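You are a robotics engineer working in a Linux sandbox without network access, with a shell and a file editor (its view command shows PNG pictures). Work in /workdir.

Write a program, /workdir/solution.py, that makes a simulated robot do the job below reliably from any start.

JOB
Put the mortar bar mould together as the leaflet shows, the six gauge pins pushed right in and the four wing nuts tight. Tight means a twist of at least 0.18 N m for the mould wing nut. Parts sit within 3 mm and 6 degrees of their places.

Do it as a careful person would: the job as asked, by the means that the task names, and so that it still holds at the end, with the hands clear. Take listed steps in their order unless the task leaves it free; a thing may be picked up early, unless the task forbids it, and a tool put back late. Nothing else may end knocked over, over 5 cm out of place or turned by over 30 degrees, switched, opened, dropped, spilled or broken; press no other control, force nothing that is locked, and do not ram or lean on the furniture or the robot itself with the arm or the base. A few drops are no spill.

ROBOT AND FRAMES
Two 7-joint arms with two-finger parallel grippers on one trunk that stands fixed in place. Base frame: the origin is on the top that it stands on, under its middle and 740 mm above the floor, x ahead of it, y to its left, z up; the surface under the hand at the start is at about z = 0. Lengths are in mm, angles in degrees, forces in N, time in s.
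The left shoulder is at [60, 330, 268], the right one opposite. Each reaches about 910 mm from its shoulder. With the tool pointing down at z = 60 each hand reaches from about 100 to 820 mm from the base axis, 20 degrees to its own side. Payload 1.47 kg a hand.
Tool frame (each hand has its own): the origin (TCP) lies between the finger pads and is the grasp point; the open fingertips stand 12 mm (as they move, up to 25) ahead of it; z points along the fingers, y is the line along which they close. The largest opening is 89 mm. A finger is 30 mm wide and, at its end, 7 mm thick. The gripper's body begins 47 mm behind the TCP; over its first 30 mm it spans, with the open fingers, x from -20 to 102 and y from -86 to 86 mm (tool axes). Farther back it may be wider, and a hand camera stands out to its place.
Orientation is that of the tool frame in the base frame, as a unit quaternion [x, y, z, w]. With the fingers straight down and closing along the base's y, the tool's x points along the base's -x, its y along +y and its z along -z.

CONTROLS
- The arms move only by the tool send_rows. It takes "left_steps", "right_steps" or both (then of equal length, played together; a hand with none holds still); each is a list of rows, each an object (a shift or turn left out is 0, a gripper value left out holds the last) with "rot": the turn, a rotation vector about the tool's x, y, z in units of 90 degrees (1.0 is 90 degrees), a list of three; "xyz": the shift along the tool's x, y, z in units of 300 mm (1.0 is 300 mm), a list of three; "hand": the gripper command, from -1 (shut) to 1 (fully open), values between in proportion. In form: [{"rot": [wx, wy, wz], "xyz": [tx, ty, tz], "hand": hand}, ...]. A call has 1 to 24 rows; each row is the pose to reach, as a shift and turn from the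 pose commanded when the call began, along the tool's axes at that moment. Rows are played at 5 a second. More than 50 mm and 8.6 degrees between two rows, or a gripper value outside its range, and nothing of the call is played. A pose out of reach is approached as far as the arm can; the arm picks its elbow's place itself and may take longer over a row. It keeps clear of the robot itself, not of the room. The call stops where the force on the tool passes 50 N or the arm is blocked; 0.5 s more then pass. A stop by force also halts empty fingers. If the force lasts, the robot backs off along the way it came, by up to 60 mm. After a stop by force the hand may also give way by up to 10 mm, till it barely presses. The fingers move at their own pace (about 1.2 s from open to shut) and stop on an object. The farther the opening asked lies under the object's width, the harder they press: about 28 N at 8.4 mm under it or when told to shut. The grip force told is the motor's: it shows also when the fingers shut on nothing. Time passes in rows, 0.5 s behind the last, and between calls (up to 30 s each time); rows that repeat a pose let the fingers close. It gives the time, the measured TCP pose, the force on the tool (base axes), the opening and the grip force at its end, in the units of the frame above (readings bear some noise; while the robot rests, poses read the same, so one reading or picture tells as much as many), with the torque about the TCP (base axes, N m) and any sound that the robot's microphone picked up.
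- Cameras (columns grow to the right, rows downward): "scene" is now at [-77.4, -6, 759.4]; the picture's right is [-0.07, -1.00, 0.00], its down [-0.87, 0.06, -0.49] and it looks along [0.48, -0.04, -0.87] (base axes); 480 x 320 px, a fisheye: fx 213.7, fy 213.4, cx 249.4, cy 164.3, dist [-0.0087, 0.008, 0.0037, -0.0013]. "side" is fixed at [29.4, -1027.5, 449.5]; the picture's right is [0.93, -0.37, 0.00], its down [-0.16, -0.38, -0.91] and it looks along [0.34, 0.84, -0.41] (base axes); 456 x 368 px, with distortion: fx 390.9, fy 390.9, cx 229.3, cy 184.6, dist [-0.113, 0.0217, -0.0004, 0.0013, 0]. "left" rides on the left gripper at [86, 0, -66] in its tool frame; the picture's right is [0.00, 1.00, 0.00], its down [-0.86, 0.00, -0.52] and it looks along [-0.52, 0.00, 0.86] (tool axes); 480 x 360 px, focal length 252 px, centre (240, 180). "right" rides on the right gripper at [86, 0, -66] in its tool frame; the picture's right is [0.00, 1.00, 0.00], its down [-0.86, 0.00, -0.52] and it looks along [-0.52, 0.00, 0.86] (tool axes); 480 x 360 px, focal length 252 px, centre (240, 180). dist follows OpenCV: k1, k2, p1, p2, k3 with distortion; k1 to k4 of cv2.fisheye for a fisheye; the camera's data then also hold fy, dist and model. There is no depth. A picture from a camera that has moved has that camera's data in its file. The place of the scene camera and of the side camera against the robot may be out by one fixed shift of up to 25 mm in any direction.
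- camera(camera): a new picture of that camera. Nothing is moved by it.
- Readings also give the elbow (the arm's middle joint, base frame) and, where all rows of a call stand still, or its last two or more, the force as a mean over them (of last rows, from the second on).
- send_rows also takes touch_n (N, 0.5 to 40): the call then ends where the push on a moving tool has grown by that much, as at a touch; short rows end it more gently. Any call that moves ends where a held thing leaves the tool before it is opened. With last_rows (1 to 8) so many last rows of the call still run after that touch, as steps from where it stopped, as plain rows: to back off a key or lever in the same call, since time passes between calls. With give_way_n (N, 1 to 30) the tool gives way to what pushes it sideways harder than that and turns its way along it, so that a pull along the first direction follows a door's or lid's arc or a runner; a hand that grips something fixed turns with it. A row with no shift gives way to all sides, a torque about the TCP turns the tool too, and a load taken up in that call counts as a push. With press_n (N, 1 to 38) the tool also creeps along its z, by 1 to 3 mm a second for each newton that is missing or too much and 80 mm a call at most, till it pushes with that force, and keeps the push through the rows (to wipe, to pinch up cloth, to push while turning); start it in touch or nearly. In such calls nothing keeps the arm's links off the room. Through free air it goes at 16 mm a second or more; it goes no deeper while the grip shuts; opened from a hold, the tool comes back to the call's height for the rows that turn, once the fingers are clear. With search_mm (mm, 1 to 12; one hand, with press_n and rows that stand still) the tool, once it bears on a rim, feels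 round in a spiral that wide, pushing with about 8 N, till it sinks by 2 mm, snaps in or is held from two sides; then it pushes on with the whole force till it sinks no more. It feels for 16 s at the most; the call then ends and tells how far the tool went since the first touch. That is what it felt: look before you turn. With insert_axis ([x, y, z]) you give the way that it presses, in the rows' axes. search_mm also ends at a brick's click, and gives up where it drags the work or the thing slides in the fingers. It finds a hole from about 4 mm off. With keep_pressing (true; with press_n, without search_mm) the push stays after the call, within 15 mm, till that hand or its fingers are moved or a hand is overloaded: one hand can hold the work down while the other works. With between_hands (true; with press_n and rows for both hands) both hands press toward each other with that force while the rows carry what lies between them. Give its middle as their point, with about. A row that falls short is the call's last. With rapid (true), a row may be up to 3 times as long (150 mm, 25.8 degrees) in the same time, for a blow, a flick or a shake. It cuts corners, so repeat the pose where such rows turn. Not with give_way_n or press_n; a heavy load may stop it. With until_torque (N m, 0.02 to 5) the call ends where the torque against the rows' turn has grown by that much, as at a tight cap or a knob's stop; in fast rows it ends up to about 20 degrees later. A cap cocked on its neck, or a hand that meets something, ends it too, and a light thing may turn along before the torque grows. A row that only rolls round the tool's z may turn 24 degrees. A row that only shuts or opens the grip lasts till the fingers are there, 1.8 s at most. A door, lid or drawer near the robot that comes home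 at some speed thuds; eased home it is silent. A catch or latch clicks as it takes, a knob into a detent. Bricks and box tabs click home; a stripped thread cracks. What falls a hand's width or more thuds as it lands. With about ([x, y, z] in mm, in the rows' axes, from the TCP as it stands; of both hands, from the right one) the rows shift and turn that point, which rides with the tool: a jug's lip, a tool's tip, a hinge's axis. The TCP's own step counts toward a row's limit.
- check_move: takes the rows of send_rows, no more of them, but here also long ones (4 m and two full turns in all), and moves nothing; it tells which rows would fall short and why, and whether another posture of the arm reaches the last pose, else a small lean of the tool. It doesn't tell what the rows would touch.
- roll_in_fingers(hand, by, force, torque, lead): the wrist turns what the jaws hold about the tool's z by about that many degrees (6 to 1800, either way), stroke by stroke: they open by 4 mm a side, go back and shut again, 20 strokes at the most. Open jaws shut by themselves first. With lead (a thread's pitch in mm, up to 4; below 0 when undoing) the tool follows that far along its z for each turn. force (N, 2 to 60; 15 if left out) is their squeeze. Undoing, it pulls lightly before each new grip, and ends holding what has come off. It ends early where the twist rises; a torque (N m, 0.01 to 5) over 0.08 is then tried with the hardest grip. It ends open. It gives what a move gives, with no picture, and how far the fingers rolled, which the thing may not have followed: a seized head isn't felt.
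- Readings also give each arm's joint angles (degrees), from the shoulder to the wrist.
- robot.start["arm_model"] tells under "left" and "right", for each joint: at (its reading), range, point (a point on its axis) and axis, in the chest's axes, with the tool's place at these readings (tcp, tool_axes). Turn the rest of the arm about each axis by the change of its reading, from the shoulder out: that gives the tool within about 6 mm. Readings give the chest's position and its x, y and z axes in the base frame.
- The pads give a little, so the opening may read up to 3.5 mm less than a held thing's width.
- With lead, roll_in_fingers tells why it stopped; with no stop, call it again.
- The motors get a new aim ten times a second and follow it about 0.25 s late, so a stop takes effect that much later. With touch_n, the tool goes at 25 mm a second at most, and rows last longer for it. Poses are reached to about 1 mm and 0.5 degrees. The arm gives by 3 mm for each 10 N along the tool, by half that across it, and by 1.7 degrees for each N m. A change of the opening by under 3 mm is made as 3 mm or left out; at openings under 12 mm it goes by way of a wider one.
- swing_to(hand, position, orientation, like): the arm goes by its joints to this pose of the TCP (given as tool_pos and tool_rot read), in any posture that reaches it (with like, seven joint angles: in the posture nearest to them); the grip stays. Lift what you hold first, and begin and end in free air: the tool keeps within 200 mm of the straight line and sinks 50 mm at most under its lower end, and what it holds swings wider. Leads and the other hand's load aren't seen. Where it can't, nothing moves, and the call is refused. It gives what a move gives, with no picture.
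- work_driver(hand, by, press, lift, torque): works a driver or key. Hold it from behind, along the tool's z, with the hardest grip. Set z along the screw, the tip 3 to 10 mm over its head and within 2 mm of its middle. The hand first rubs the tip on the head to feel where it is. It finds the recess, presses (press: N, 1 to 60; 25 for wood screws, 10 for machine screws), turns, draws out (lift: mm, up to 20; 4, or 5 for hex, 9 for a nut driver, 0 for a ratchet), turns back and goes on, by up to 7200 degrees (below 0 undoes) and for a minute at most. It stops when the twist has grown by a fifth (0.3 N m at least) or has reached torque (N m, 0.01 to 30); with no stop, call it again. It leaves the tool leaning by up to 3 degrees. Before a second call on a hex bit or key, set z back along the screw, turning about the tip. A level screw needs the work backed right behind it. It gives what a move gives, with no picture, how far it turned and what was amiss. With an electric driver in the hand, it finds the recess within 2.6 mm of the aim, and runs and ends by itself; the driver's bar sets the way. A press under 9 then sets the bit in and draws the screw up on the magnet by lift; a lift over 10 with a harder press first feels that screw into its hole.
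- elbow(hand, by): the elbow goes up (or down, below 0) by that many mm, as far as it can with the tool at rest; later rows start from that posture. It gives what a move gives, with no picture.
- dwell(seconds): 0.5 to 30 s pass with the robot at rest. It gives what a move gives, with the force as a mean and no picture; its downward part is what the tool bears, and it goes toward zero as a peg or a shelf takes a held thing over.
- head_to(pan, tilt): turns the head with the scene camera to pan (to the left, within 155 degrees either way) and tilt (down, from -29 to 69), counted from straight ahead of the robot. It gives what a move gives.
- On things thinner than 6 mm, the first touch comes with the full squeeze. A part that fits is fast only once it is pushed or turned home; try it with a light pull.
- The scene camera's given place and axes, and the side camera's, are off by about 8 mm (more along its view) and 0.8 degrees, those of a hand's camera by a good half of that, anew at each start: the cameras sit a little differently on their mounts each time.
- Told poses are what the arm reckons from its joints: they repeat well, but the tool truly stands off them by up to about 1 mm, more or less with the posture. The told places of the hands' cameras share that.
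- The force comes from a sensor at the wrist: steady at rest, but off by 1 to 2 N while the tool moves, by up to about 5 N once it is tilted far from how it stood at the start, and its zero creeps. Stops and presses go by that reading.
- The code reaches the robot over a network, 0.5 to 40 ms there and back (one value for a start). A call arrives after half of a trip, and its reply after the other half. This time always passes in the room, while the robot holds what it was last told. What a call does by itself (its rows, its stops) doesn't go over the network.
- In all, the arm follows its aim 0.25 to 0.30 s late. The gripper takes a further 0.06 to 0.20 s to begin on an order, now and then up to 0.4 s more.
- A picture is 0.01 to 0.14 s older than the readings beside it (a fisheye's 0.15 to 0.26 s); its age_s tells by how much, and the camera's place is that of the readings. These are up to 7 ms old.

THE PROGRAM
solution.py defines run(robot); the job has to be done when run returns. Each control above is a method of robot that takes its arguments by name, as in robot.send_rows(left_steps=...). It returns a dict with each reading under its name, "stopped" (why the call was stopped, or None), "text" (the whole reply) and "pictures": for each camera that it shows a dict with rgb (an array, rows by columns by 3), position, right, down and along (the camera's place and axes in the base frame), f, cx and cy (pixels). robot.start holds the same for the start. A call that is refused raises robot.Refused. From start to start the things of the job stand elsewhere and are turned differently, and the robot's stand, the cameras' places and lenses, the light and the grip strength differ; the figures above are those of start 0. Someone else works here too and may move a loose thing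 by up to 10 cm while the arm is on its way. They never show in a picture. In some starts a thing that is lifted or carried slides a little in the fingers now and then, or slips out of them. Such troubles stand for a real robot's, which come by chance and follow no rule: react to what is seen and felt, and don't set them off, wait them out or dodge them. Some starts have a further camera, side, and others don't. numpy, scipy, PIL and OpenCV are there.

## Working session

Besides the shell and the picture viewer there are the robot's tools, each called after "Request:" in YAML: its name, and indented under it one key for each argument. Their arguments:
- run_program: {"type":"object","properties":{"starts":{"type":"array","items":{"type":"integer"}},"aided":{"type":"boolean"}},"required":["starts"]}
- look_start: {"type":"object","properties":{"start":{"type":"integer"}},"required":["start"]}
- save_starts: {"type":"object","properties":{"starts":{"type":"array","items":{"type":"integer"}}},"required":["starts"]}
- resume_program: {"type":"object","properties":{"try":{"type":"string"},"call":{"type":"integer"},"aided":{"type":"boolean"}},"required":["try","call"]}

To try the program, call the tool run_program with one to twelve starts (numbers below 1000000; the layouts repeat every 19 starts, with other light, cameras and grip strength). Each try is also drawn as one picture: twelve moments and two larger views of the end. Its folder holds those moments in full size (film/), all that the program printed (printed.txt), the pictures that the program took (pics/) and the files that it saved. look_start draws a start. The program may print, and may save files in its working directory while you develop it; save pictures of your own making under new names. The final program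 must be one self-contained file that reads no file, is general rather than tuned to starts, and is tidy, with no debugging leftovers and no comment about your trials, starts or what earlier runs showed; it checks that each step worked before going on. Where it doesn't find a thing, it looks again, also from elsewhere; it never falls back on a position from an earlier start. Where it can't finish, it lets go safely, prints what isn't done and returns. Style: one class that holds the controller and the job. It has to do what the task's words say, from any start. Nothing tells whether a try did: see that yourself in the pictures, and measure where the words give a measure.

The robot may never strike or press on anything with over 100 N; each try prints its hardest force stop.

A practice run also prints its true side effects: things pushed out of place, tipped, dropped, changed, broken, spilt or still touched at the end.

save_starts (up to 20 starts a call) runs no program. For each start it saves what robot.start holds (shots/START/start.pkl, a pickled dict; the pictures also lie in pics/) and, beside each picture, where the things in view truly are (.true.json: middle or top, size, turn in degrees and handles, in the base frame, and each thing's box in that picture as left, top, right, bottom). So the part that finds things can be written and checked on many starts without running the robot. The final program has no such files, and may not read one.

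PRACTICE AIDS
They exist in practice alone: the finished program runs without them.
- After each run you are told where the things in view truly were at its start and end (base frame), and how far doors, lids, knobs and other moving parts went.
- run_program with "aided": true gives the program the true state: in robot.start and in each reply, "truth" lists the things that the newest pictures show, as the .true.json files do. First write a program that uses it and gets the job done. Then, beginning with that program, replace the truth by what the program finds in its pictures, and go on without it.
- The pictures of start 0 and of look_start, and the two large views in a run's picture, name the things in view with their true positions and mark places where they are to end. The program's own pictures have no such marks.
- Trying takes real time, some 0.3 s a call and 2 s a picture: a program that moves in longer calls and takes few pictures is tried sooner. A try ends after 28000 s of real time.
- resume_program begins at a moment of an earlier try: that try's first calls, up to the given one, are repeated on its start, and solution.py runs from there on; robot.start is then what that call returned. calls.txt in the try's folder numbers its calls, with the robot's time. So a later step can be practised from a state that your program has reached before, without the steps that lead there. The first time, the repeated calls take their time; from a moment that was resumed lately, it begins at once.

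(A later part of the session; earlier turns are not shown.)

```bash
cd /workdir/dev; wc -l *.py | tail -60; cat mk.sh; cat res.sh; cat rf.py
```

```text
   120 g_holds.py
   473 h_main.py
   206 i_plan.py
   147 i_see.py
   155 i_work.py
   212 i_xfit.py
   139 i_yjob.py
    56 lib0.py
    63 lib1.py
    13 m1.py
    35 m10.py
    13 m2.py
    43 m3.py
    29 m4.py
    12 m5.py
     5 m6.py
    19 m7.py
    22 m8.py
    14 m9.py
     7 r1.py
     8 r2.py
    19 r3.py
    25 r4.py
    24 r5.py
     9 r6.py
    17 r7.py
    15 r8.py
    29 r9.py
     2 rf.py
    17 sheet.py
    14 t1.py
    14 t10.py
    10 t11.py
    15 t12.py
    13 t13.py
    25 t14.py
    17 t15.py
    14 t16.py
    10 t17.py
    17 t18.py
    14 t19.py
    16 t2.py
    15 t20.py
    20 t21.py
    12 t22.py
    14 t23.py
    10 t3.py
    43 t4.py
    14 t4lib.py
    19 t5.py
     9 t6.py
     6 t7.py
    12 t8.py
    12 t9.py
    19 v.py
    12 w.py
    12 w2.py
    11 x.py
    86 z_dev.py
  3523 total
#!/bin/bash
cd /workdir/dev; cat a_geom.py b_shape.py c_fit.py d_arm.py e_parts.py f_find.py g_*.py h_main.py i_*.py z_dev.py $1 > ../solution.py 2>/dev/null
python3 -c "import ast;ast.parse(open('/workdir/solution.py').read())"
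#!/bin/bash
# res.sh RUN/vNNN [max steps] : program that goes on from that picture's state
cat > /tmp/rr.py <<F
def run(robot):
    j=resumed(robot,'$1'); j.survey=lambda:None; adv=j.advance; n=[0]
    def advance():
        n[0]+=1
        if n[0]>${2:-999}: raise SystemExit
        return adv()
    j.advance=advance
    ${3:-pass}
    try: j.work()
    except SystemExit: pass
    j.say('end')
F
/workdir/dev/mk.sh /tmp/rr.py
python3 -c "
import pickle;d=pickle.load(open('/workdir/runs/$1.pkl','rb'));t=d['state']['now']['t'];print('spy call',d['call'],'t',t)
print([l for l in open('/workdir/runs/$1'[:-4]+'calls.txt') if 'camera' in l and abs(float(l.split()[1])-t)<1.5])"
def run(robot):
    spy=Spy(robot); j=Dev(spy); spy.job=j; j.work(); j.say('end')
```

```bash
cd /workdir/dev; cat a_geom.py b_shape.py c_fit.py
```

```text
"""Assemble the mortar bar mould: end plates, walls, gauge pins and wing nuts, in the leaflet's order."""
import copy
import itertools
from types import SimpleNamespace as Bag

import cv2
import numpy as np
from scipy import ndimage
from scipy.spatial.transform import Rotation

# ---------------------------------------------------------------- frames (4 x 4, mm and degrees)

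UP = np.array([0.0, 0.0, 1.0])


def unit(v):
    v = np.asarray(v, float)
    return v / np.maximum(np.linalg.norm(v, axis=-1, keepdims=True), 1e-9)


def wrap(angle, period=360.0):
    return (angle + period / 2) % period - period / 2


def frame(origin=(0, 0, 0), axes=None):
    t = np.eye(4)
    t[:3, 3] = origin
    if axes is not None:
        t[:3, :3] = axes
    return t


def shift(x=0.0, y=0.0, z=0.0):
    return frame((x, y, z))


def turn(x=0.0, y=0.0, z=0.0):
    """The frame turned by a rotation vector."""
    return frame(axes=cv2.Rodrigues(np.radians([float(x), float(y), float(z)]))[0])


def nudge(v):
    """A small shift and turn, given as six numbers."""
    return shift(*v[:3]) @ turn(*v[3:])


def flat(x, y, yaw, z=0.0):
    return shift(x, y, z) @ turn(z=yaw)


def inv(t):
    return frame(-t[:3, :3].T @ t[:3, 3], t[:3, :3].T)


def carry(t, points):
    return np.asarray(points, float) @ t[:3, :3].T + t[:3, 3]


def rotvec(t):
    return Rotation.from_matrix(t[:3, :3]).as_rotvec(degrees=True)


def heading(t):
    return float(np.degrees(np.arctan2(t[1, 0], t[0, 0])))


def gap(a, b):
    return float(np.linalg.norm(a[:3, 3] - b[:3, 3]))


def swing_angle(a, b):
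    return float(np.linalg.norm(rotvec(inv(a) @ b)))


def blend(a, b, share):
    t = a @ turn(*(share * rotvec(inv(a) @ b)))
    t[:3, 3] = a[:3, 3] + share * (b[:3, 3] - a[:3, 3])
    return t


DOWN = turn(x=180)

# ---------------------------------------------------------------- shapes: edges to look for, solids that hide them

def shape(lines=(), solids=(), rods=(), step=3.0, least=1):
    """lines: straight edges; solids: convex bodies as planes; rods: (end, end, radius) with an outline."""
    points, tangents, owner = [np.zeros((0, 3))], [np.zeros((0, 3))], [np.zeros(0, int)]
    for i, (a, b) in enumerate(lines):
        a, b = np.array(a, float), np.array(b, float)
        length = np.linalg.norm(b - a)
        n = int(round(max(1, length / step, min(least, length))))
        points.append(a + np.outer((np.arange(n) + 0.5) / n, b - a))
        tangents.append(np.tile(unit(b - a), (n, 1)))
        owner.append(np.full(n, i))
    return Bag(points=np.vstack(points), tangents=np.vstack(tangents), owner=np.concatenate(owner),
               solids=list(solids), rods=list(rods), step=step)


def loop(corners):
    return list(zip(corners, np.roll(corners, -1, axis=0)))


def ngon(radius, n, phase=0.0):
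    a = np.radians(phase) + 2 * np.pi * np.arange(n) / n
    return radius * np.column_stack([np.cos(a), np.sin(a)])


def rect(x0, x1, y0, y1):
    return np.array([(x0, y0), (x1, y0), (x1, y1), (x0, y1)], float)


def lift(outline, z, t=np.eye(4)):
    return carry(t, np.column_stack([outline, np.full(len(outline), z)]))


def prism_lines(outline, z0, z1, t=np.eye(4)):
    low, high = lift(outline, z0, t), lift(outline, z1, t)
    return loop(low) + loop(high) + list(zip(low, high))


def prism_solid(outline, z0, z1, t=np.eye(4)):
    """The planes (inside: n.p + d < 0) of a convex, anticlockwise outline drawn out along z."""
    side = np.roll(outline, -1, axis=0) - outline
    normals = unit(np.column_stack([side[:, 1], -side[:, 0], np.zeros(len(side))]))
    planes = np.column_stack([normals, -np.sum(normals[:, :2] * outline, axis=1)])
    return np.vstack([planes, (0, 0, 1, -z1), (0, 0, -1, z0)]) @ inv(t)


def placed_solids(body, t):
    back = inv(t)
    return [planes @ back for planes in body.solids]


def hidden(points, eye, solids, margin=-0.25):
    """Which points have one of the solids (grown by margin) between them and the eye."""
    result = np.zeros(len(points), bool)
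    for planes in solids:
        start = points @ planes[:, :3].T + planes[:, 3] - margin
        rate = (eye - points) @ planes[:, :3].T
        cut = -start / np.where(np.abs(rate) < 1e-9, 1e-9, rate)
        enter = np.where(rate < 0, cut, 0.0).max(axis=1)
        leave = np.where(rate >= 0, cut, 1.0).min(axis=1)
        result |= np.maximum(enter, 0.0) < np.minimum(leave, 1.0)
    return result


def outline_samples(body, eye):
    """The body's edge points and directions, with the outlines of its rods as seen from eye."""
    points, tangents, owner = [body.points], [body.tangents], [body.owner]
    for i, (a, b, radius) in enumerate(body.rods):
        a, b = np.array(a, float), np.array(b, float)
        n = max(2, int(round(np.linalg.norm(b - a) / body.step)))
        axis = a + np.outer((np.arange(n) + 0.5) / n, b - a)
        side = unit(np.cross(b - a, eye - a)) * radius
        for k, sign in enumerate((1, -1)):
            points.append(axis + sign * side)
            tangents.append(np.tile(unit(b - a), (n, 1)))
            owner.append(np.full(n, 10000 + 2 * i + k))
    return np.vstack(points), np.vstack(tangents), np.concatenate(owner)

# ---------------------------------------------------------------- pictures and fitting shapes to them

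def project(view, points, camera=None):
    local = carry(inv(view.camera if camera is None else camera), points)
    depth = np.maximum(local[..., 2:], 1e-3)
    if view.dist is None:
        return local[..., :2] / depth * view.f + view.centre
    radius = np.maximum(np.linalg.norm(local[..., :2], axis=-1, keepdims=True), 1e-9)
    angle = np.arctan2(radius, local[..., 2:])
    bent = angle * (1 + sum(k * angle ** (2 * i + 2) for i, k in enumerate(view.dist)))
    return local[..., :2] / radius * bent * view.f + view.centre


def on_plane(view, pixels, z):
    """Where the rays of a hand camera's pixels meet a level plane."""
    pixels = np.asarray(pixels, float)
    rays = np.concatenate([(pixels - view.centre) / view.f, np.ones(pixels.shape[:-1] + (1,))], axis=-1)
    rays = rays @ view.camera[:3, :3].T
    return view.camera[:3, 3] + rays * (z - view.camera[2, 3]) / np.minimum(rays[..., 2:], -1e-3)


def sample(image, pixels, border=cv2.BORDER_REPLICATE):
    """Bilinear values of an image at an array of pixel places."""
    places = np.clip(pixels, -999, 9999).astype(np.float32).reshape(-1, 2)
    count = len(places)
    places = np.vstack([places, np.zeros((-count % 256 or 256 * (count == 0), 2), np.float32)])
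    values = cv2.remap(image, places.reshape(-1, 256, 2), None, cv2.INTER_LINEAR, borderMode=border)
    return values.reshape((-1,) + image.shape[2:])[:count].reshape(pixels.shape[:-1] + image.shape[2:])


def seen_edges(view, body, local, blockers=(), own=False):
    """The edge samples of a body at local (in the camera's frame) that nothing hides."""
    eye = inv(local)[:3, 3]
    points, tangents, owner = outline_samples(body, eye)
    keep = ~hidden(points, eye, body.solids) & (carry(local, points)[:, 2] > 15)
    keep &= ~hidden(carry(local, points), np.zeros(3), blockers, margin=0.6)
    pixels = project(view, carry(local, points), np.eye(4))
    along = project(view, carry(local, points + tangents), np.eye(4)) - pixels
    keep &= np.all((pixels > 2) & (pixels < np.array(view.image.shape[1::-1]) - 3), axis=1)
    keep &= np.linalg.norm(along, axis=1) > 0.25 * view.f[0] / np.maximum(carry(local, points)[:, 2], 1)
    if not own:
        keep &= sample(view.free, pixels) > 0.99
    along = unit(along[keep])
    return Bag(points=points[keep], pixels=pixels[keep], along=along, tangents=tangents[keep],
               across=along[:, ::-1] * (1, -1))


def find_edges(view, edges, reach):
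    """For each edge sample: how far across it the picture's edge lies (px), and that edge's contrast."""
    offsets = np.arange(-reach - 1, reach + 1.01, 0.5)
    places = edges.pixels[:, None] + offsets[None, :, None] * edges.across[:, None]
    profile = sum(sample(view.image, places + k * edges.along[:, None]) for k in (-1, 0, 1)) / 3
    slope = np.linalg.norm(profile[:, 2:] - profile[:, :-2], axis=2) / np.sqrt(3)
    offsets = offsets[1:-1]
    left, middle, right = slope[:, :-2], slope[:, 1:-1], slope[:, 2:]
    merit = np.where((middle >= left) & (middle > right), np.sqrt(middle), 0.0)
    merit *= np.exp(-0.5 * (offsets[1:-1] / (0.7 * reach)) ** 2)
    best = merit.argmax(axis=1)
    rows = np.arange(len(best))
    a, b, c = left[rows, best], middle[rows, best], right[rows, best]
    found = offsets[1:-1][best] + 0.25 * np.clip((a - c) / np.minimum(a - 2 * b + c, -1e-6), -1, 1)
    return found, np.where(merit[rows, best] > 0, b, 0.0)


def fit(layout, spread, reaches=(6, 4, 3, 2, 1.5)):
    """Find the numbers x (near 0, within about spread) that lay shapes onto the edges in pictures.

    layout(x) lists (view, shape, its frame as seen from the camera, solids in the way, is it the hand itself).
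    """
    spread = np.asarray(spread, float)
    x = np.zeros(len(spread))
    for reach in reaches:
        items = layout(x)
        moved = [layout(x + 0.02 * step) for step in np.eye(len(x))]
        jacobian, miss, weight = [], [], []
        for i, (view, body, local, blockers, own) in enumerate(items):
            edges = seen_edges(view, body, local, blockers, own)
            found, contrast = find_edges(view, edges, reach)
            columns = [project(view, carry(m[i][2], edges.points), np.eye(4)) - edges.pixels for m in moved]
            jacobian.append(np.sum(np.array(columns) * edges.across, axis=2).T / 0.02)
            miss.append(found)
            weight.append(np.clip((contrast - 1.5) / 6, 0, 1))
        jacobian, miss, weight = np.vstack(jacobian), np.concatenate(miss), np.concatenate(weight)
        step = np.zeros(len(x))
        for scale in (1.0, 0.6, 0.4, 0.3):
            w = weight / (1 + ((miss - jacobian @ step) / (scale * reach)) ** 2) ** 2
            normal = jacobian.T @ (jacobian * w[:, None]) + np.diag(1 / spread ** 2)
            step = np.linalg.solve(normal, jacobian.T @ (w * miss) - x / spread ** 2)
        x = x + step
    support = float(np.sum(weight * (np.abs(miss - jacobian @ step) < 0.9)))
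    return Bag(x=x, count=len(miss), evidence=support - 0.4 * len(miss), score=support / max(len(miss), 10))
```

```bash
cd /workdir/dev; cat d_arm.py e_parts.py f_find.py
```

```text
# ---------------------------------------------------------------- the arm: kinematics and bulk

def arm_from(model, chest):
    axes, points = carry(frame(axes=chest[:3, :3]), model['axis']), carry(chest, model['point'])
    cross = np.array([np.cross(np.eye(3), a) for a in unit(axes)])
    tool = chest @ frame(model['tcp'], Rotation.from_matrix(np.array(model['tool_axes']).T).as_matrix())
    arm = Bag(at=np.array(model['at'], float), limits=np.array(model['range'], float), axes=unit(axes),
              points=points, cross=cross, tool=tool, roll=np.sign(axes[6] @ tool[:3, 2]))
    # Spheres (link, middle, radius), laid out on the arm as it stands with all joints at 0.
    zero = link_frames(arm, np.zeros((1, 7)))[0]
    at_zero = np.array([carry(zero[i], points[i]) for i in range(7)])
    shoulder, elbow, wrist = at_zero[1], at_zero[3], at_zero[5]
    out = np.array([0.0, np.sign(shoulder[1]), 0.0])
    spheres = [(0, shoulder, 52), (1, shoulder - 68 * out, 50), (1, shoulder - 65 * out + 100 * UP, 50),
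               (1, shoulder + 140 * UP, 50), (2, shoulder + 220 * UP, 50), (2, elbow, 52),
               (3, elbow + 62 * out, 50), (3, elbow + 62 * out + (-77, 0, 75), 50),
               (3, wrist - 215 * UP, 50), (4, wrist - 140 * UP, 46), (4, wrist - 70 * UP + 45 * out, 42),
               (4, wrist + 48 * out, 42), (5, wrist, 42)]
    arm.link = np.array([s[0] for s in spheres])
    arm.middles = np.array([carry(inv(zero[s[0]]), s[1]) for s in spheres])
    arm.radii = np.array([s[2] for s in spheres], float)
    return arm


def link_frames(arm, joints):
    """How each link has moved from the model's posture, for many postures at once."""
    angle = np.radians(joints - arm.at)[..., None, None]
    spin = np.eye(3) + np.sin(angle) * arm.cross + (1 - np.cos(angle)) * (arm.cross @ arm.cross)
    links = np.zeros(joints.shape + (4, 4))
    links[..., :3, :3] = spin
    links[..., :3, 3] = arm.points - (spin @ arm.points[..., None])[..., 0]
    links[..., 3, 3] = 1
    for i in range(1, 7):
        links[:, i] = links[:, i - 1] @ links[:, i]
    return links


def tool_frames(arm, joints):
    return link_frames(arm, joints)[:, 6] @ arm.tool


def link_spheres(arm, joints):
    links = link_frames(arm, joints)[:, arm.link]
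    return (links[..., :3, :3] @ arm.middles[..., None])[..., 0] + links[..., :3, 3]



def solve(arm, goals, joints, rounds):
    """Newton steps toward the tool frames, with the third joint held; also tells which postures got there."""
    joints = np.array(joints, float)
    for _ in range(rounds):
        links = link_frames(arm, joints)
        tools = links[:, 6] @ arm.tool
        axes = (links[..., :3, :3] @ arm.axes[..., None])[..., 0]
        points = (links[..., :3, :3] @ arm.points[..., None])[..., 0] + links[..., :3, 3]
        jacobian = np.concatenate([np.cross(axes, tools[:, None, :3, 3] - points), 250 * axes], axis=2)
        jacobian[:, 2] = 0
        twist = np.cross(tools[:, :3, :3], goals[:, :3, :3], axis=1).sum(axis=2) / 2
        miss = np.concatenate([goals[:, :3, 3] - tools[:, :3, 3], 250 * twist], axis=1)
        step = np.linalg.solve(jacobian @ np.swapaxes(jacobian, 1, 2) + 30 * np.eye(7), jacobian @ miss[..., None])
        joints += np.degrees(step[..., 0]) / np.maximum(np.abs(step).max(axis=1) / 0.45, 1)
    return joints, (np.linalg.norm(miss, axis=1) < 0.5) & (np.sum(tools[:, :3, :3] * goals[:, :3, :3], (1, 2)) > 2.9)


def postures(arm, goals):
    """For each tool frame, postures with the elbow swung out by different amounts, and which of them are real."""
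    way = goals[:, :3, 3] - 247 * goals[:, :3, 2] - arm.points[0]
    azimuth = np.arctan2(way[:, 1], way[:, 0])
    lean = np.arctan2(goals[:, 0, 2] * np.cos(azimuth) + goals[:, 1, 2] * np.sin(azimuth), -goals[:, 2, 2])
    out, up = np.hypot(way[:, 0], way[:, 1]) - 76 * np.cos(lean), way[:, 2] - 76 * np.sin(lean)
    bend = np.arccos(np.clip((out ** 2 + up ** 2 - 298 ** 2 - 351 ** 2) / (2 * 298 * 351), -0.99, 0.97))
    joints = np.zeros((len(goals), 7))
    joints[:, 0] = np.degrees(azimuth) * arm.axes[0, 2]
    joints[:, 1] = np.degrees(np.arctan2(out, up) - np.arctan2(351 * np.sin(bend), 298 + 351 * np.cos(bend))) - 10
    joints[:, 3] = np.degrees(bend) + 23
    joints[:, 5] = 180 - np.degrees(lean) - joints[:, 1] - joints[:, 3]
    rest = np.swapaxes(tool_frames(arm, joints)[:, :3, :3], 1, 2) @ goals[:, :3, :3]
    joints[:, 6] = np.degrees(np.arctan2(rest[:, 1, 0] - rest[:, 0, 1], rest[:, 0, 0] + rest[:, 1, 1])) * arm.roll
    found = [solve(arm, goals, joints, 9)]
    for sign in (1, -1):
        joints = found[0][0].copy()
        for swivel in (22, 45, 70):
            joints[:, 2] = sign * swivel
            found.append(solve(arm, goals, joints, 6))
            joints = found[-1][0].copy()
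    return wrap(np.stack([f[0] for f in found], axis=1)), np.stack([f[1] for f in found], axis=1)


def strain(arm, joints):
    """How awkward postures are: near a joint's end, a straight elbow or wrist, or swung far out."""
    room = np.minimum(joints - arm.limits[:, 0], arm.limits[:, 1] - joints)
    room[..., 3] = np.minimum(room[..., 3], joints[..., 3] - 30)
    room[..., 5] = np.minimum(room[..., 5], np.abs(joints[..., 5]) - 6)
    cost = (np.maximum(30 - room, 0) ** 2).sum(axis=-1) / 200 + (joints[..., 2] / 60) ** 2
    return np.where(room.min(axis=-1) > 5, cost, np.inf)


def grown(solids, margin):
    return [planes - (0, 0, 0, margin) for planes in solids]


def clearance(middles, radii, solids):
    """For each row of spheres, the least distance to any of the convex solids."""
    starts = np.cumsum([0] + [len(planes) for planes in solids[:-1]])
    planes = np.vstack(solids).astype(np.float32)
    heights = middles.astype(np.float32) @ planes[:, :3].T + planes[:, 3]
    return (np.maximum.reduceat(heights, starts, axis=-1).min(axis=-1) - radii).min(axis=-1)


def sphere_gap(middles, radii, others, other_radii):
    squares = (middles ** 2).sum(axis=-1)[..., None] + (others ** 2).sum(axis=-1)[..., None, :]
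    apart = np.sqrt(np.maximum(squares - 2 * middles @ np.swapaxes(others, -1, -2), 0))
    return (apart - radii[:, None] - other_radii).min(axis=(-1, -2))


def carry_all(frames, points):
    return np.asarray(points, float) @ np.swapaxes(frames[..., :3, :3], -1, -2) + frames[..., None, :3, 3]
# ---------------------------------------------------------------- the parts
# base: origin under its middle, end plates run along y.  bars: origin under the middle, x along them,
# a plate's grooves face +y.  pin: origin on its axis at the head's shoulder, x to the tip.
# nut: origin under the hub, z along the thread, x along the wings.

BASE_TOP, BAR_HEIGHT, STUD_TOP = 12.0, 40.0, 65.0
MOULD_TOP = BASE_TOP + BAR_HEIGHT
STUDS = [(x, y) for x in (-86.0, 86.0) for y in (-91.0, 91.0)]
GROOVES = (-75.0, -25.0, 25.0, 75.0)
PIN_HOLES = (-50.0, 0.0, 50.0)
HALF = {'plate': (100.0, 6.0), 'wall': (82.5, 5.0)}
COUNT = {'plate': 2, 'wall': 4, 'pin': 6, 'nut': 4}
PIN_LYING = shift(z=7)
NUT_LYING = shift(y=10.5, z=6) @ turn(x=90)
NUT_ROLLS = (0, -7, 7, -14, 14)
PLACES = {
    'plate': [flat(-86, 0, -90, BASE_TOP), flat(86, 0, 90, BASE_TOP)],
    'wall': [flat(0, y, 0, BASE_TOP) for y in GROOVES],
    'pin': [flat(x, y, 180 * (x > 0), BASE_TOP + 20) for x in (-92, 92) for y in PIN_HOLES],
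    'nut': [flat(x, y, 0, MOULD_TOP) for x, y in STUDS],
}


def block(x0, x1, y0, y1, z0, z1):
    return prism_solid(rect(x0, x1, y0, y1), z0, z1)


def base_shape():
    slab = rect(-101.7, 101.7, -107.7, 107.7)
    rods = [((x, y, BASE_TOP + 3), (x, y, STUD_TOP - 2), 2.9) for x, y in STUDS]
    body = shape(prism_lines(slab, 0.4, BASE_TOP - 0.4), [prism_solid(slab, 0.4, BASE_TOP - 0.4)], rods, step=4.0)
    body.solids += [prism_solid(ngon(2.9, 6) + stud, BASE_TOP, STUD_TOP) for stud in STUDS]
    return body


def plate_shape(step=2.5, least=1):
    cuts = [x + side * 5.4 for x in GROOVES for side in (-1, 1)]
    outline = [(-99.9, -5.95), (99.9, -5.95), (99.9, 5.95)]
    for x in GROOVES[::-1]:
        outline += [(x + 5.4, 5.95), (x + 5.4, 3), (x - 5.4, 3), (x - 5.4, 5.95)]
    lines = prism_lines(np.array(outline + [(-99.9, 5.95)]), 0.1, 39.9)
    ends = [-99.9] + cuts + [99.9]
    solids = [block(-99.9, 99.9, -5.95, 3, 0.1, 39.9)]
    solids += [block(a, b, -5.95, 5.95, 0.1, 39.9) for a, b in zip(ends[::2], ends[1::2])]
    for x in (-91, 91):
        lines += loop(lift(ngon(3.5, 14) + (x, 0), 39.9))
    for x, y in itertools.product(PIN_HOLES, (-5.95, 5.95)):
        lines += loop(lift(ngon(3.1, 14), 0, shift(x, y, 20) @ turn(x=90)))
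    return shape(lines, solids, step=step, least=least)


def wall_shape(step=2.0, least=1):
    outline = rect(-82.4, 82.4, -4.9, 4.9)
    return shape(prism_lines(outline, 0.1, 39.9), [prism_solid(outline, 0.1, 39.9)], step=step, least=least)


def pin_shape():
    along = turn(y=90)
    head, shaft = ngon(8.0, 6, 30), ngon(3.0, 8)
    body = shape(prism_lines(0.98 * head, -15.8, -0.4, along) + loop(lift(ngon(1.8, 8), 23.8, along)),
                 [prism_solid(0.98 * head, -15.8, -0.4, along), prism_solid(ngon(2.9, 8), 0, 22, along)],
                 [((1, 0, 0), (21, 0, 0), 2.95)], step=1.2)
    body.brass = [np.vstack([lift(head, z, along) for z in (-16, 0)])]
    body.steel = [np.vstack([lift(shaft, z, along) for z in (0, 23)])]
    return body


def nut_shape():
    wing = np.array([(5.3, 2), (8, 2), (17.4, 11), (18, 17), (16.4, 20.2), (13, 21), (10.4, 19), (5.3, 11)])
    hub = ngon(6.0, 18)
    sides = [turn(x=90), turn(z=180) @ turn(x=90)]
    lines = loop(lift(hub, 0)) + loop(lift(hub, 11)) + loop(lift(ngon(3.0, 12), 11))
    for side, z in itertools.product(sides, (-1.5, 1.5)):
        lines += loop(lift(wing, z, side))[:-1]
    body = shape(lines, [prism_solid(hub, 0, 11)] + [prism_solid(wing, -1.5, 1.5, side) for side in sides],
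                 [((0, 0, 0.5), (0, 0, 10.5), 6.0)], step=1.2)
    body.brass = [np.vstack([lift(hub, z) for z in (0, 11)])]
    body.brass += [np.vstack([lift(wing, z, side) for z in (-1.5, 1.5)]) for side in sides]
    body.steel = []
    return body


SHAPES = {'base': base_shape(), 'plate': plate_shape(), 'wall': wall_shape(), 'pin': pin_shape(), 'nut': nut_shape()}
WALL_TOP = shape([((-78, y, 39.9), (78, y, 39.9)) for y in (-4.9, 4.9)], SHAPES['wall'].solids, step=5.0)
CLOSE_SHAPES = dict(SHAPES, plate=plate_shape(4.0, 8), wall=wall_shape(4.0, 14))
BOXES = {'plate': (-100, 100, -6, 6, 0, 40), 'wall': (-82.5, 82.5, -5, 5, 0, 40),
         'pin': (-16, 24, -8, 8, -7, 7), 'nut': (-18, 18, -6, 6, 0, 21)}


def middle(kind, pose):
    return carry(pose, np.reshape(BOXES[kind], (3, 2)).mean(axis=1))


def wall_place(plates, i):
    """Where a wall stands on the base, going by the grooves of the end plates."""
    a, b = (carry(plate, (sign * GROOVES[i], 3, 0)) for plate, sign in zip(plates, (-1, 1)))
    return flat(*(a + b)[:2] / 2, np.degrees(np.arctan2(b[1] - a[1], b[0] - a[0])), BASE_TOP)


def is_lying(kind, pose):
    return kind == 'nut' and abs(pose[2, 2]) < 0.5


def box_solid(box, pose):
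    return block(*box) @ inv(pose)


def joined(bodies):
    """One shape made of (shape, frame) pairs."""
    return Bag(points=np.vstack([carry(t, b.points) for b, t in bodies]), step=4.0,
               tangents=np.vstack([b.tangents @ t[:3, :3].T for b, t in bodies]),
               owner=np.concatenate([b.owner for b, _ in bodies]),
               solids=[planes for b, t in bodies for planes in placed_solids(b, t)],
               rods=[(carry(t, p), carry(t, q), r) for b, t in bodies for p, q, r in b.rods])


# The workplace, in the frame of the leaflet's foot: the leaflet leans in front of the bench's back wall.
LEAFLET_FACE = turn(y=-60)
LEAFLET_SIDE = np.array([(-3.0, 0), (200, 0), (200, 268), (150, 268)])
LEAFLET_SHEET = shape(loop(lift(rect(0, 300, -210, 210), 0, LEAFLET_FACE)), step=4.0)
BENCH = rect(-600, 190, -630, 630)
BENCH_TOP = np.array([[0.0, 0, 1, 0]])
WALLS = [np.array([[-1.0, 0, 0, 222], [0, 0, 1, -475]]), np.array([[-1.0, 0, 0, 250]]), np.array([[0.0, 1, 0, 780]])]


# ---------------------------------------------------------------- the gripper, and the robot's fixed parts

CAMERA_MOUNT = shift(86.1, 0, -65.5) @ turn(y=-31.12) @ turn(z=90)
SHOULDERS = {'left': np.array([60.0, 330.0]), 'right': np.array([60.0, -330.0])}
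PEDESTALS = [planes for xy in SHOULDERS.values()
             for planes in (prism_solid(ngon(82, 12) + xy, 0, 215), prism_solid(ngon(94, 12) + xy, 0, 90))]
POLE = [prism_solid(ngon(54, 8), 0, 82), block(-95, 82, -26, 26, 78, 116),
        prism_solid(ngon(27, 8), 0, 760, shift(-5, 0, 100) @ turn(y=-15))]
STAND = [np.vstack([lift(ngon(radius, 12) + xy, z) for z in (0, top)])
         for xy in SHOULDERS.values() for radius, top in ((72, 14), (56, 215))]
STAND += [np.vstack([lift(rect(-42, 60, y - 28, y + 28), z) for z in (0, 52)]) for y in (330, -330)]
STAND += [np.vstack([lift(ngon(56, 12), z) for z in (0, 82)]),
          np.vstack([lift(rect(-95, 84, -28, 28), z) for z in (76, 118)]),
          np.vstack([lift(ngon(30, 12), z, shift(-5, 0, 100) @ turn(y=-15)) for z in (0, 560)])]


def fingertip(width):
    """How far the fingertips stand ahead of the TCP at an opening."""
    return 24.8 - 55 + np.sqrt(55 ** 2 - ((width - 18) / 2) ** 2)


def finger_shape(width):
    """The stretches of the fingers' outline that the hand camera sees clearly."""
    tip, lines = fingertip(width), []
    for s in (1, -1):
        inner, outer = s * width / 2, s * (width / 2 + 6.9)
        lines += [((-11, inner, tip - 0.6), (11, inner, tip - 0.6)),
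                  ((-15.1, inner, tip - 36), (-15.1, inner, tip - 6)),
                  ((15.1, outer, tip - 19), (15.1, outer, tip - 4)),
                  ((15.1, inner + s * 3.2, tip - 1.5), (15.1, inner + s * 6.2, tip - 1.5))]
    return shape(lines, step=1.0)


def finger_boxes(width):
    """Boxes (x0, x1, y0, y1, z0, z1) round the pads, their ribs and their hinges."""
    tip, y = fingertip(width), width / 2
    boxes = [(-15.2, 15.2, y, y + 7, tip - 41, tip), (-11, 11, y + 5, y + 14, tip - 48, tip - 19),
             (-17, 19, y + 1, y + 22, tip - 70, tip - 41), (-17, 19, y + 8, y + 45, tip - 90, tip - 56)]
    return boxes + [(x0, x1, -y1, -y0, z0, z1) for x0, x1, y0, y1, z0, z1 in boxes]


def box_corners(box):
    return np.array(list(itertools.product(box[0:2], box[2:4], box[4:6])), float)


def hand_spheres(width):
    """Rows of (x, y, z, radius) in the tool's frame that fill the gripper and the wrist."""
    tip, y = fingertip(width), width / 2
    half = [(x, y + 3.5, tip - z, 3.5) for x in (-12.2, -4, 4, 12.2) for z in (3, 12, 22, 33)]
    half += [(0, y + 7, tip - 26, 7), (-6, y + 10, tip - 50, 12), (6, y + 10, tip - 50, 12),
             (0, y + 26, tip - 68, 17), (0, 30, -70, 23), (0, 16, -110, 37)]
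    spheres = half + [(x, -v, z, r) for x, v, z, r in half]
    spheres += [(0, 0, -68, 23), (86, 0, -68, 19), (60, 0, -90, 12), (-40, 0, -84, 20), (-40, 0, -106, 20)]
    return np.array(spheres + [(0, 0, z, 42) for z in (-155, -200, -245)], float)
< truncated lines 297-394 >
...ht > np.log(20)
    near = shown & (np.linalg.norm(grid - ((330, 0, 0) if around is None else around), axis=2) < 400)
    if near.sum() < 500:
        return None
    is_green = shown & (green > np.percentile(green[near], 25) + 0.2)
    is_green = ndimage.binary_opening(ndimage.binary_closing(is_green, iterations=4), iterations=6)
    labels, count = ndimage.label(is_green)
    patches = [grid[labels == i + 1] for i in range(count)]
    patches = [p for p in patches if 0.3 < len(p) * step ** 2 / (204 * 216) < 1.4]
    if not patches:
        return None
    origin = np.zeros(3) if around is None else around
    patch = max(patches, key=lambda p: min(len(p) * step ** 2, 43000) - 20 * np.linalg.norm(p.mean(axis=0) - origin))
    (x, y), _, yaw = cv2.minAreaRect(patch[:, :2].astype(np.float32))
    return flat(x, y, yaw)


def leaflet_match(views, poses):
    """How well the leaflet's light sheet and dark figures show at each of the poses (-1 to 1)."""
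    up, side = np.meshgrid(np.arange(8, 300, 14.0), np.arange(-203, 210, 14.0), indexing='ij')
    dark = (np.abs(side + 128) < 50) & (np.abs(up - 62) < 52)
    for y, x, wide, high in ((24, 62, 75, 46), (150, 185, 50, 28), (48, 188, 30, 18), (-55, 190, 38, 24)):
        dark |= np.abs(side - y) / wide + np.abs(up - x) / high < 1
    places = carry_all(poses @ LEAFLET_FACE, np.column_stack([up.ravel(), side.ravel(), np.zeros(up.size)]))
    total = 0
    for view in views:
        blur = 6 * view.f[0] / np.linalg.norm(places.mean(axis=(0, 1)) - view.camera[:3, 3])
        value, shown = read(view, cv2.GaussianBlur(np.exp(view.light), (0, 0), blur), places)
        count = np.maximum(shown.sum(axis=1, keepdims=True), 1)
        a, b = ((c - (c * shown).sum(axis=1, keepdims=True) / count) * shown for c in (value, -1.0 * dark.ravel()))
        total += (a * b).sum(1) / np.sqrt(((a * a).sum(1) + 1) * ((b * b).sum(1) + 15))
    return total / len(views)


def settle_leaflet(views, pose):
    for size in (16, 12, 8, 4, 2):
        poses = np.array([pose @ flat(size * i, size * j, size * k / 4)
                          for i, j, k in itertools.product((-1, 0, 1), repeat=3)])
        match = leaflet_match(views, poses)
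        pose = poses[match.argmax()]
    return Bag(pose=pose, match=float(match.max()))


def spot_leaflet(views, base):
    """The leaflet's foot, with x pointing away from its reader; it stands somewhere behind the base."""
    leads = []
    for yaw in np.arange(-120, 121, 7.5):
        poses = np.array([flat(*base[:2, 3], yaw) @ shift(x, y)
                          for x in range(130, 440, 24) for y in range(-240, 241, 24)])
        match = leaflet_match(views[-1:], poses)
        leads.append((match.max(), poses[match.argmax()]))
    leads.sort(key=lambda lead: -lead[0])
    return max((settle_leaflet(views, pose) for _, pose in leads[:5]), key=lambda found: found.match)


def guess_camera(views):
    """The hand camera's shift on its mount, roughly, from the fingers' outline at several openings."""
    offsets = np.array(list(itertools.product(np.arange(-18, 19, 1.5), np.arange(-18, 19, 1.5), range(-15, 16, 3))))
    locals_ = np.repeat(inv(CAMERA_MOUNT)[None], len(offsets), axis=0)
    locals_[:, :3, 3] -= offsets
    total = 0
    for view in views:
        body = finger_shape(view.width)
        evidence, pixels = edge_scores(view, body.points[::3], body.tangents[::3], locals_, 1.8)
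        pads = [(x, s * (view.width / 2 + 3), fingertip(view.width) - z) for s in (1, -1)
                for x, z in ((15, 5), (15, 15), (0, 4), (-11, 5), (-11, 20))]
        light = sample(view.light, project(view, carry_all(locals_, pads), np.eye(4)))
        total += evidence.mean(axis=1) - 0.3 * light.mean(axis=1)
    return shift(*offsets[total.argmax()])


def fit_level(view, body, pose, pivot, blockers, spread, reaches, roll=0.0):
    """Fit a thing that rests on something level: shift, turn, a little height, and maybe a roll about its own z."""
    blockers = [planes @ view.camera for planes in blockers]

    def place(x):
        return shift(*pivot) @ flat(*x[:4]) @ shift(*-pivot) @ pose

    result = fit(lambda x: [(view, body, inv(view.camera) @ place(x) @ turn(z=roll + sum(x[4:])), blockers, False)],
                 spread, reaches)
    result.pose, result.roll = place(result.x), roll + sum(result.x[4:])
    return result


def fit_flat(view, kind, pose, blockers, spread, reaches, rolls=NUT_ROLLS):
    """The pose found is a level one; a lying nut may have rolled from it till a wing touches the bench."""
    rolls, spread = (rolls, spread + (3,)) if is_lying(kind, pose) else ((0,), spread)
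    fits = [fit_level(view, SHAPES[kind], pose, middle(kind, pose), blockers, spread, reaches, roll) for roll in rolls]
    result = max(fits, key=lambda found: found.score)
    result.kind = kind
    return result


def bar_merit(view, kind, pose, blockers, least_ends=2):
    """0 to 1: how well a bar's ends, its other edges and its colour show where they should."""
    local = inv(view.camera) @ pose
    edges = seen_edges(view, SHAPES[kind], local, [planes @ view.camera for planes in blockers])
    found, contrast = find_edges(view, edges, 2)
    good = (np.abs(found) < 0.9) * np.clip((contrast - 1.5) / 4, 0, 1)
    length = HALF[kind][0]
    x, z = edges.points[:, 0], edges.points[:, 2]
    ends = [good[at_end].mean() for at_end in (x > length - 0.5, x < 0.5 - length) if at_end.sum() >= 3]
    line = carry(pose, [(v, -1.5 * (kind == 'plate'), BAR_HEIGHT) for v in np.linspace(-0.8, 0.8, 17) * length])
    warm, shown = read(view, view.warm, line)
    if shown.mean() < 0.5 or len(ends) < least_ends or (z > 39).sum() < 40:
        return 0.0
    grey = np.mean(np.clip((view.bench_warm - warm[shown]) / 0.15, 0, 1))
    return float(grey * (good.mean() + min(ends)) / 2)


def groove_side(view, pose):
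    """Above 0 if a plate's grooves are on its +y side, below 0 if on the other."""
    contrast = []
    for side in (1, -1):
        grooves = [(x + d, side * 4.7, BAR_HEIGHT) for x in GROOVES for d in (-2.5, 2.5)]
        lands = [(x + 4.2 * d, side * 4.7, BAR_HEIGHT) for x in GROOVES for d in (-2.5, 2.5)]
        (a, shown), (b, also) = (read(view, view.image, carry(pose, p)) for p in (grooves, lands))
        both = shown & also
        contrast.append(np.linalg.norm((a - b)[both].mean(axis=0)) if both.any() else 0.0)
    return (contrast[0] - contrast[1]) / (sum(contrast) + 6)


def find_bars(view, blockers, around=None):
    """Upright walls and end plates: every long straight edge is tried as a bar's top edge."""
    grey = np.clip(np.exp(view.light) - 8 + 60 * (view.warm - view.bench_warm), 0, 255)
    detector = cv2.createLineSegmentDetector(cv2.LSD_REFINE_STD, 0.8, 0.6, 1.2)
    channels = (grey, view.image[..., 2], np.clip(150 + 300 * (view.warm - view.bench_warm), 0, 255))
    segments = [detector.detect(c.astype(np.uint8))[0] for c in channels]
    segments = np.vstack([np.zeros((0, 1, 4))] + [s for s in segments if s is not None]).reshape(-1, 2, 2)
    segments = segments[sample(view.open, segments.mean(axis=1)) > 0.5]
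    guesses = []
    for a, b in on_plane(view, segments, BAR_HEIGHT):
        span = np.linalg.norm(b - a)
        if not 30 < span < 230 or (around is not None and np.linalg.norm((a + b)[:2] / 2 - around[:2]) > 230):
            continue
        line = flat(*(a + b)[:2] / 2, np.degrees(np.arctan2(b[1] - a[1], b[0] - a[0])))
        for (kind, (length, half)), side in itertools.product(HALF.items(), (1, -1)):
            slack = max(length - span / 2, 0) + 6
            poses = np.array([line @ shift(x, side * half) for x in np.arange(-slack, slack, 3.0)])
            guesses.append((kind,) + rate_bars(view, kind, poses))
    tried, bars = [], []
    for kind, merit, pose in sorted(guesses, key=lambda g: -g[1])[:60]:
        if merit < 0.2 or any(k == kind and gap(p, pose) < 5 for k, p in tried) or len(tried) > 20:
            continue
        tried.append((kind, pose))
        bar = fit_flat(view, kind, pose, blockers, spread=(4, 4, 3, 0.3), reaches=(3, 2, 1.5))
        if kind == 'plate':
            pose = bar.pose @ turn(z=180 * (groove_side(view, bar.pose) < 0))
            bar = fit_flat(view, kind, pose, blockers, spread=(2, 2, 1, 0.3), reaches=(2, 1.5))
        bar.merit, bar.whole, bar.floor = bar_merit(view, kind, bar.pose, blockers), 1.0, 0.0
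        bars.append(bar)
    kept = []
    for bar in sorted(bars, key=lambda b: -b.merit):
        overlaps = any(np.all(np.abs(carry(inv(k.pose), bar.pose[:3, 3])[:2]) < (120, 30)) for k in kept)
        if bar.merit > 0.4 and not overlaps:
            kept.append(bar)
    return kept


def rate_bars(view, kind, poses):
    """The best of some guesses at a bar, by the edges and the greyness of its top and by its foot."""
    length, half = HALF[kind]
    xs = np.linspace(-0.95, 0.95, 12) * length
    near = np.sign(carry(inv(poses[0]), view.camera[:3, 3])[1]) * half
    sides = [(x, y, z) for y, z in ((half, BAR_HEIGHT), (-half, BAR_HEIGHT), (near, 0)) for x in xs]
    ends = [(s * length, y * half, BAR_HEIGHT) for s in (1, -1) for y in (-0.4, 0, 0.4)]
    tangents = np.array([(1, 0, 0)] * len(sides) + [(0, 1, 0)] * len(ends), float)
    evidence, _ = edge_scores(view, np.array(sides + ends), tangents, inv(view.camera) @ poses, 1.0)
    top = np.array([(x, -0.2 * half, BAR_HEIGHT) for x in xs]) @ np.swapaxes(poses[:, :3, :3], 1, 2)
    pixels = project(view, top + poses[:, None, :3, 3])
    grey = np.clip((view.bench_warm - sample(view.warm, pixels)) / 0.15, 0, 1)
    grey *= sample(view.open, pixels, cv2.BORDER_CONSTANT)
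    merit = grey.mean(axis=1) * (0.65 * evidence[:, :len(sides)].mean(1) + 0.35 * evidence[:, len(sides):].mean(1))
    return float(merit.max()), poses[merit.argmax()]


def silhouette(view, pieces, pose, corner, size, zoom):
    canvas = np.zeros((size[1] * zoom, size[0] * zoom), np.uint8)
    for piece in pieces:
        pixels = (project(view, carry(pose, piece)) - corner + 0.5) * zoom - 0.5
        cv2.fillConvexPoly(canvas, cv2.convexHull((pixels * 16).astype(np.int32)), 255, shift=4)
    return cv2.resize(canvas, tuple(size), interpolation=cv2.INTER_AREA) / 255.0


def brass_map(view):
    """0 to 1: much warmer than the bench, or glaring pale yellow next to such a spot."""
    brass = np.clip((view.warm - view.bench_warm - 0.14) / 0.24, 0, 1)
    around = cv2.medianBlur(np.clip(view.light * 45, 0, 255).astype(np.uint8), 41) / 45
    around = np.maximum(around, view.bench_light - 0.1)
    glare = np.clip((view.light - around - 0.07) / 0.08, 0, 1) * np.clip((view.warm / view.bench_warm - 0.5) * 3, 0, 1)
    return np.maximum(brass, glare * ndimage.binary_dilation(brass > 0.5, iterations=7))


def shows_brass(view, kind, pose):
    """Whether a pin or nut on the mould has the colour of brass for a good part."""
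    drawn = silhouette(view, SHAPES[kind].brass, pose, (0, 0), view.free.shape[::-1], 1) * view.free > 0.5
    return drawn.sum() > 10 and np.mean(view.warm[drawn] > 0.5) > 0.2


def brass_match(view, kind, pose, brass, corner):
    """How well a pin or nut at pose explains a patch of the brass map, and the shift (px) that would help."""
    size, body = brass.shape[::-1], SHAPES[kind]
    window = np.s_[corner[1]:corner[1] + size[1], corner[0]:corner[0] + size[0]]
    drawn = silhouette(view, body.brass, pose, corner, size, 3) * view.floor[window]
    merit = np.minimum(drawn, brass).sum() / max(np.maximum(drawn, brass).sum(), 1)
    if kind == 'pin':
        shaft = carry(pose, [(x, y, 0.5) for x in (8, 12, 16, 20) for y in (-1, 1)])
        warm, shown = read(view, view.warm, shaft)
        shown &= ~hidden(shaft, view.camera[:3, 3], placed_solids(body, pose)[:1])
        grey = np.clip((view.bench_warm - warm[shown]) / 0.15, 0, 1)
        merit += 0.3 * (grey.sum() + 0.5) / (len(grey) + 1) - 0.17
    if drawn.sum() < 3:
        return 0.0, np.zeros(2)
    return merit, (np.array(ndimage.center_of_mass(brass)) - ndimage.center_of_mass(drawn))[::-1]


BRASS_RESTS = [('pin', shift(x=8) @ PIN_LYING, 360, 0), ('nut', np.eye(4), 180, 0)]
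BRASS_RESTS += [('nut', NUT_LYING, 360, roll) for roll in (0, -13, 13)]


def find_brass(view, base, blockers, around=None):
    """Pins, standing nuts and lying nuts on the bench or on the base, told apart by their outlines."""
    brass = brass_map(view) * view.floor
    labels, _ = ndimage.label(ndimage.binary_dilation(brass > 0.5, iterations=2))
    things = []
    for i, box in enumerate(ndimage.find_objects(labels)):
        pixel = np.array(ndimage.center_of_mass(brass[box] * (labels[box] == i + 1)))[::-1]
        pixel += (box[1].start, box[0].start)
        floor = BASE_TOP * np.all(np.abs(carry(inv(base), on_plane(view, pixel, BASE_TOP + 8))[:2]) < (100, 106))
        spot = on_plane(view, pixel, floor + 8)
        scale = view.f[0] / carry(inv(view.camera), spot)[2]
        area = (brass[box] * (labels[box] == i + 1)).sum() / scale ** 2
        if not 70 < area < 900 or scale < 0.4 or (around is not None and np.linalg.norm((spot - around)[:2]) > 150):
            continue
        low = np.maximum(pixel - 34 * scale, 0).astype(int)
        window = np.s_[low[1]:int(pixel[1] + 34 * scale), low[0]:int(pixel[0] + 34 * scale)]
        own = labels[window] == i + 1
        patch = np.maximum(brass[window] * own, ndimage.binary_fill_holes(own & (brass[window] > 0.5)) * 0.9)
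        options = []
        for kind, rest, yaws, roll in BRASS_RESTS:
            rated = []
            for yaw in range(0, yaws, 15):
                pose = flat(spot[0], spot[1], yaw, floor) @ rest
                aside = brass_match(view, kind, pose @ turn(z=roll), patch, low)[1]
                pose = shift(*(on_plane(view, pixel + aside, floor + 8) - spot)) @ pose
                rated.append((brass_match(view, kind, pose @ turn(z=roll), patch, low)[0], pose))
            for merit, pose in sorted(rated, key=lambda r: -r[0])[:2]:
                options.append(Bag(kind=kind, pose=pose, roll=roll, merit=merit))
        lead = max(option.merit for option in options)
        fitted = []
        for option in options:
            if option.merit > lead - 0.12:
                thing = fit_flat(view, option.kind, option.pose, blockers, (2, 2, 10, 0.3), (2.5, 2, 1.5), [option.roll])
                thing.merit = brass_match(view, thing.kind, thing.pose @ turn(z=thing.roll), patch, low)[0]
                thing.merit += 0.2 * (thing.score - 0.7)
                fitted.append(thing)
        thing = max(fitted, key=lambda t: t.merit)
        whole = np.all(view.floor[window][ndimage.binary_dilation(own)] > 0.5) and \
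            min(box[0].start, box[1].start, brass.shape[0] - box[0].stop, brass.shape[1] - box[1].stop) > 0
        thing.whole, thing.floor = 1.0 if whole else 0.75 * bool(floor), floor
        if thing.merit > 0.4:
            things.append(thing)
    return things
```

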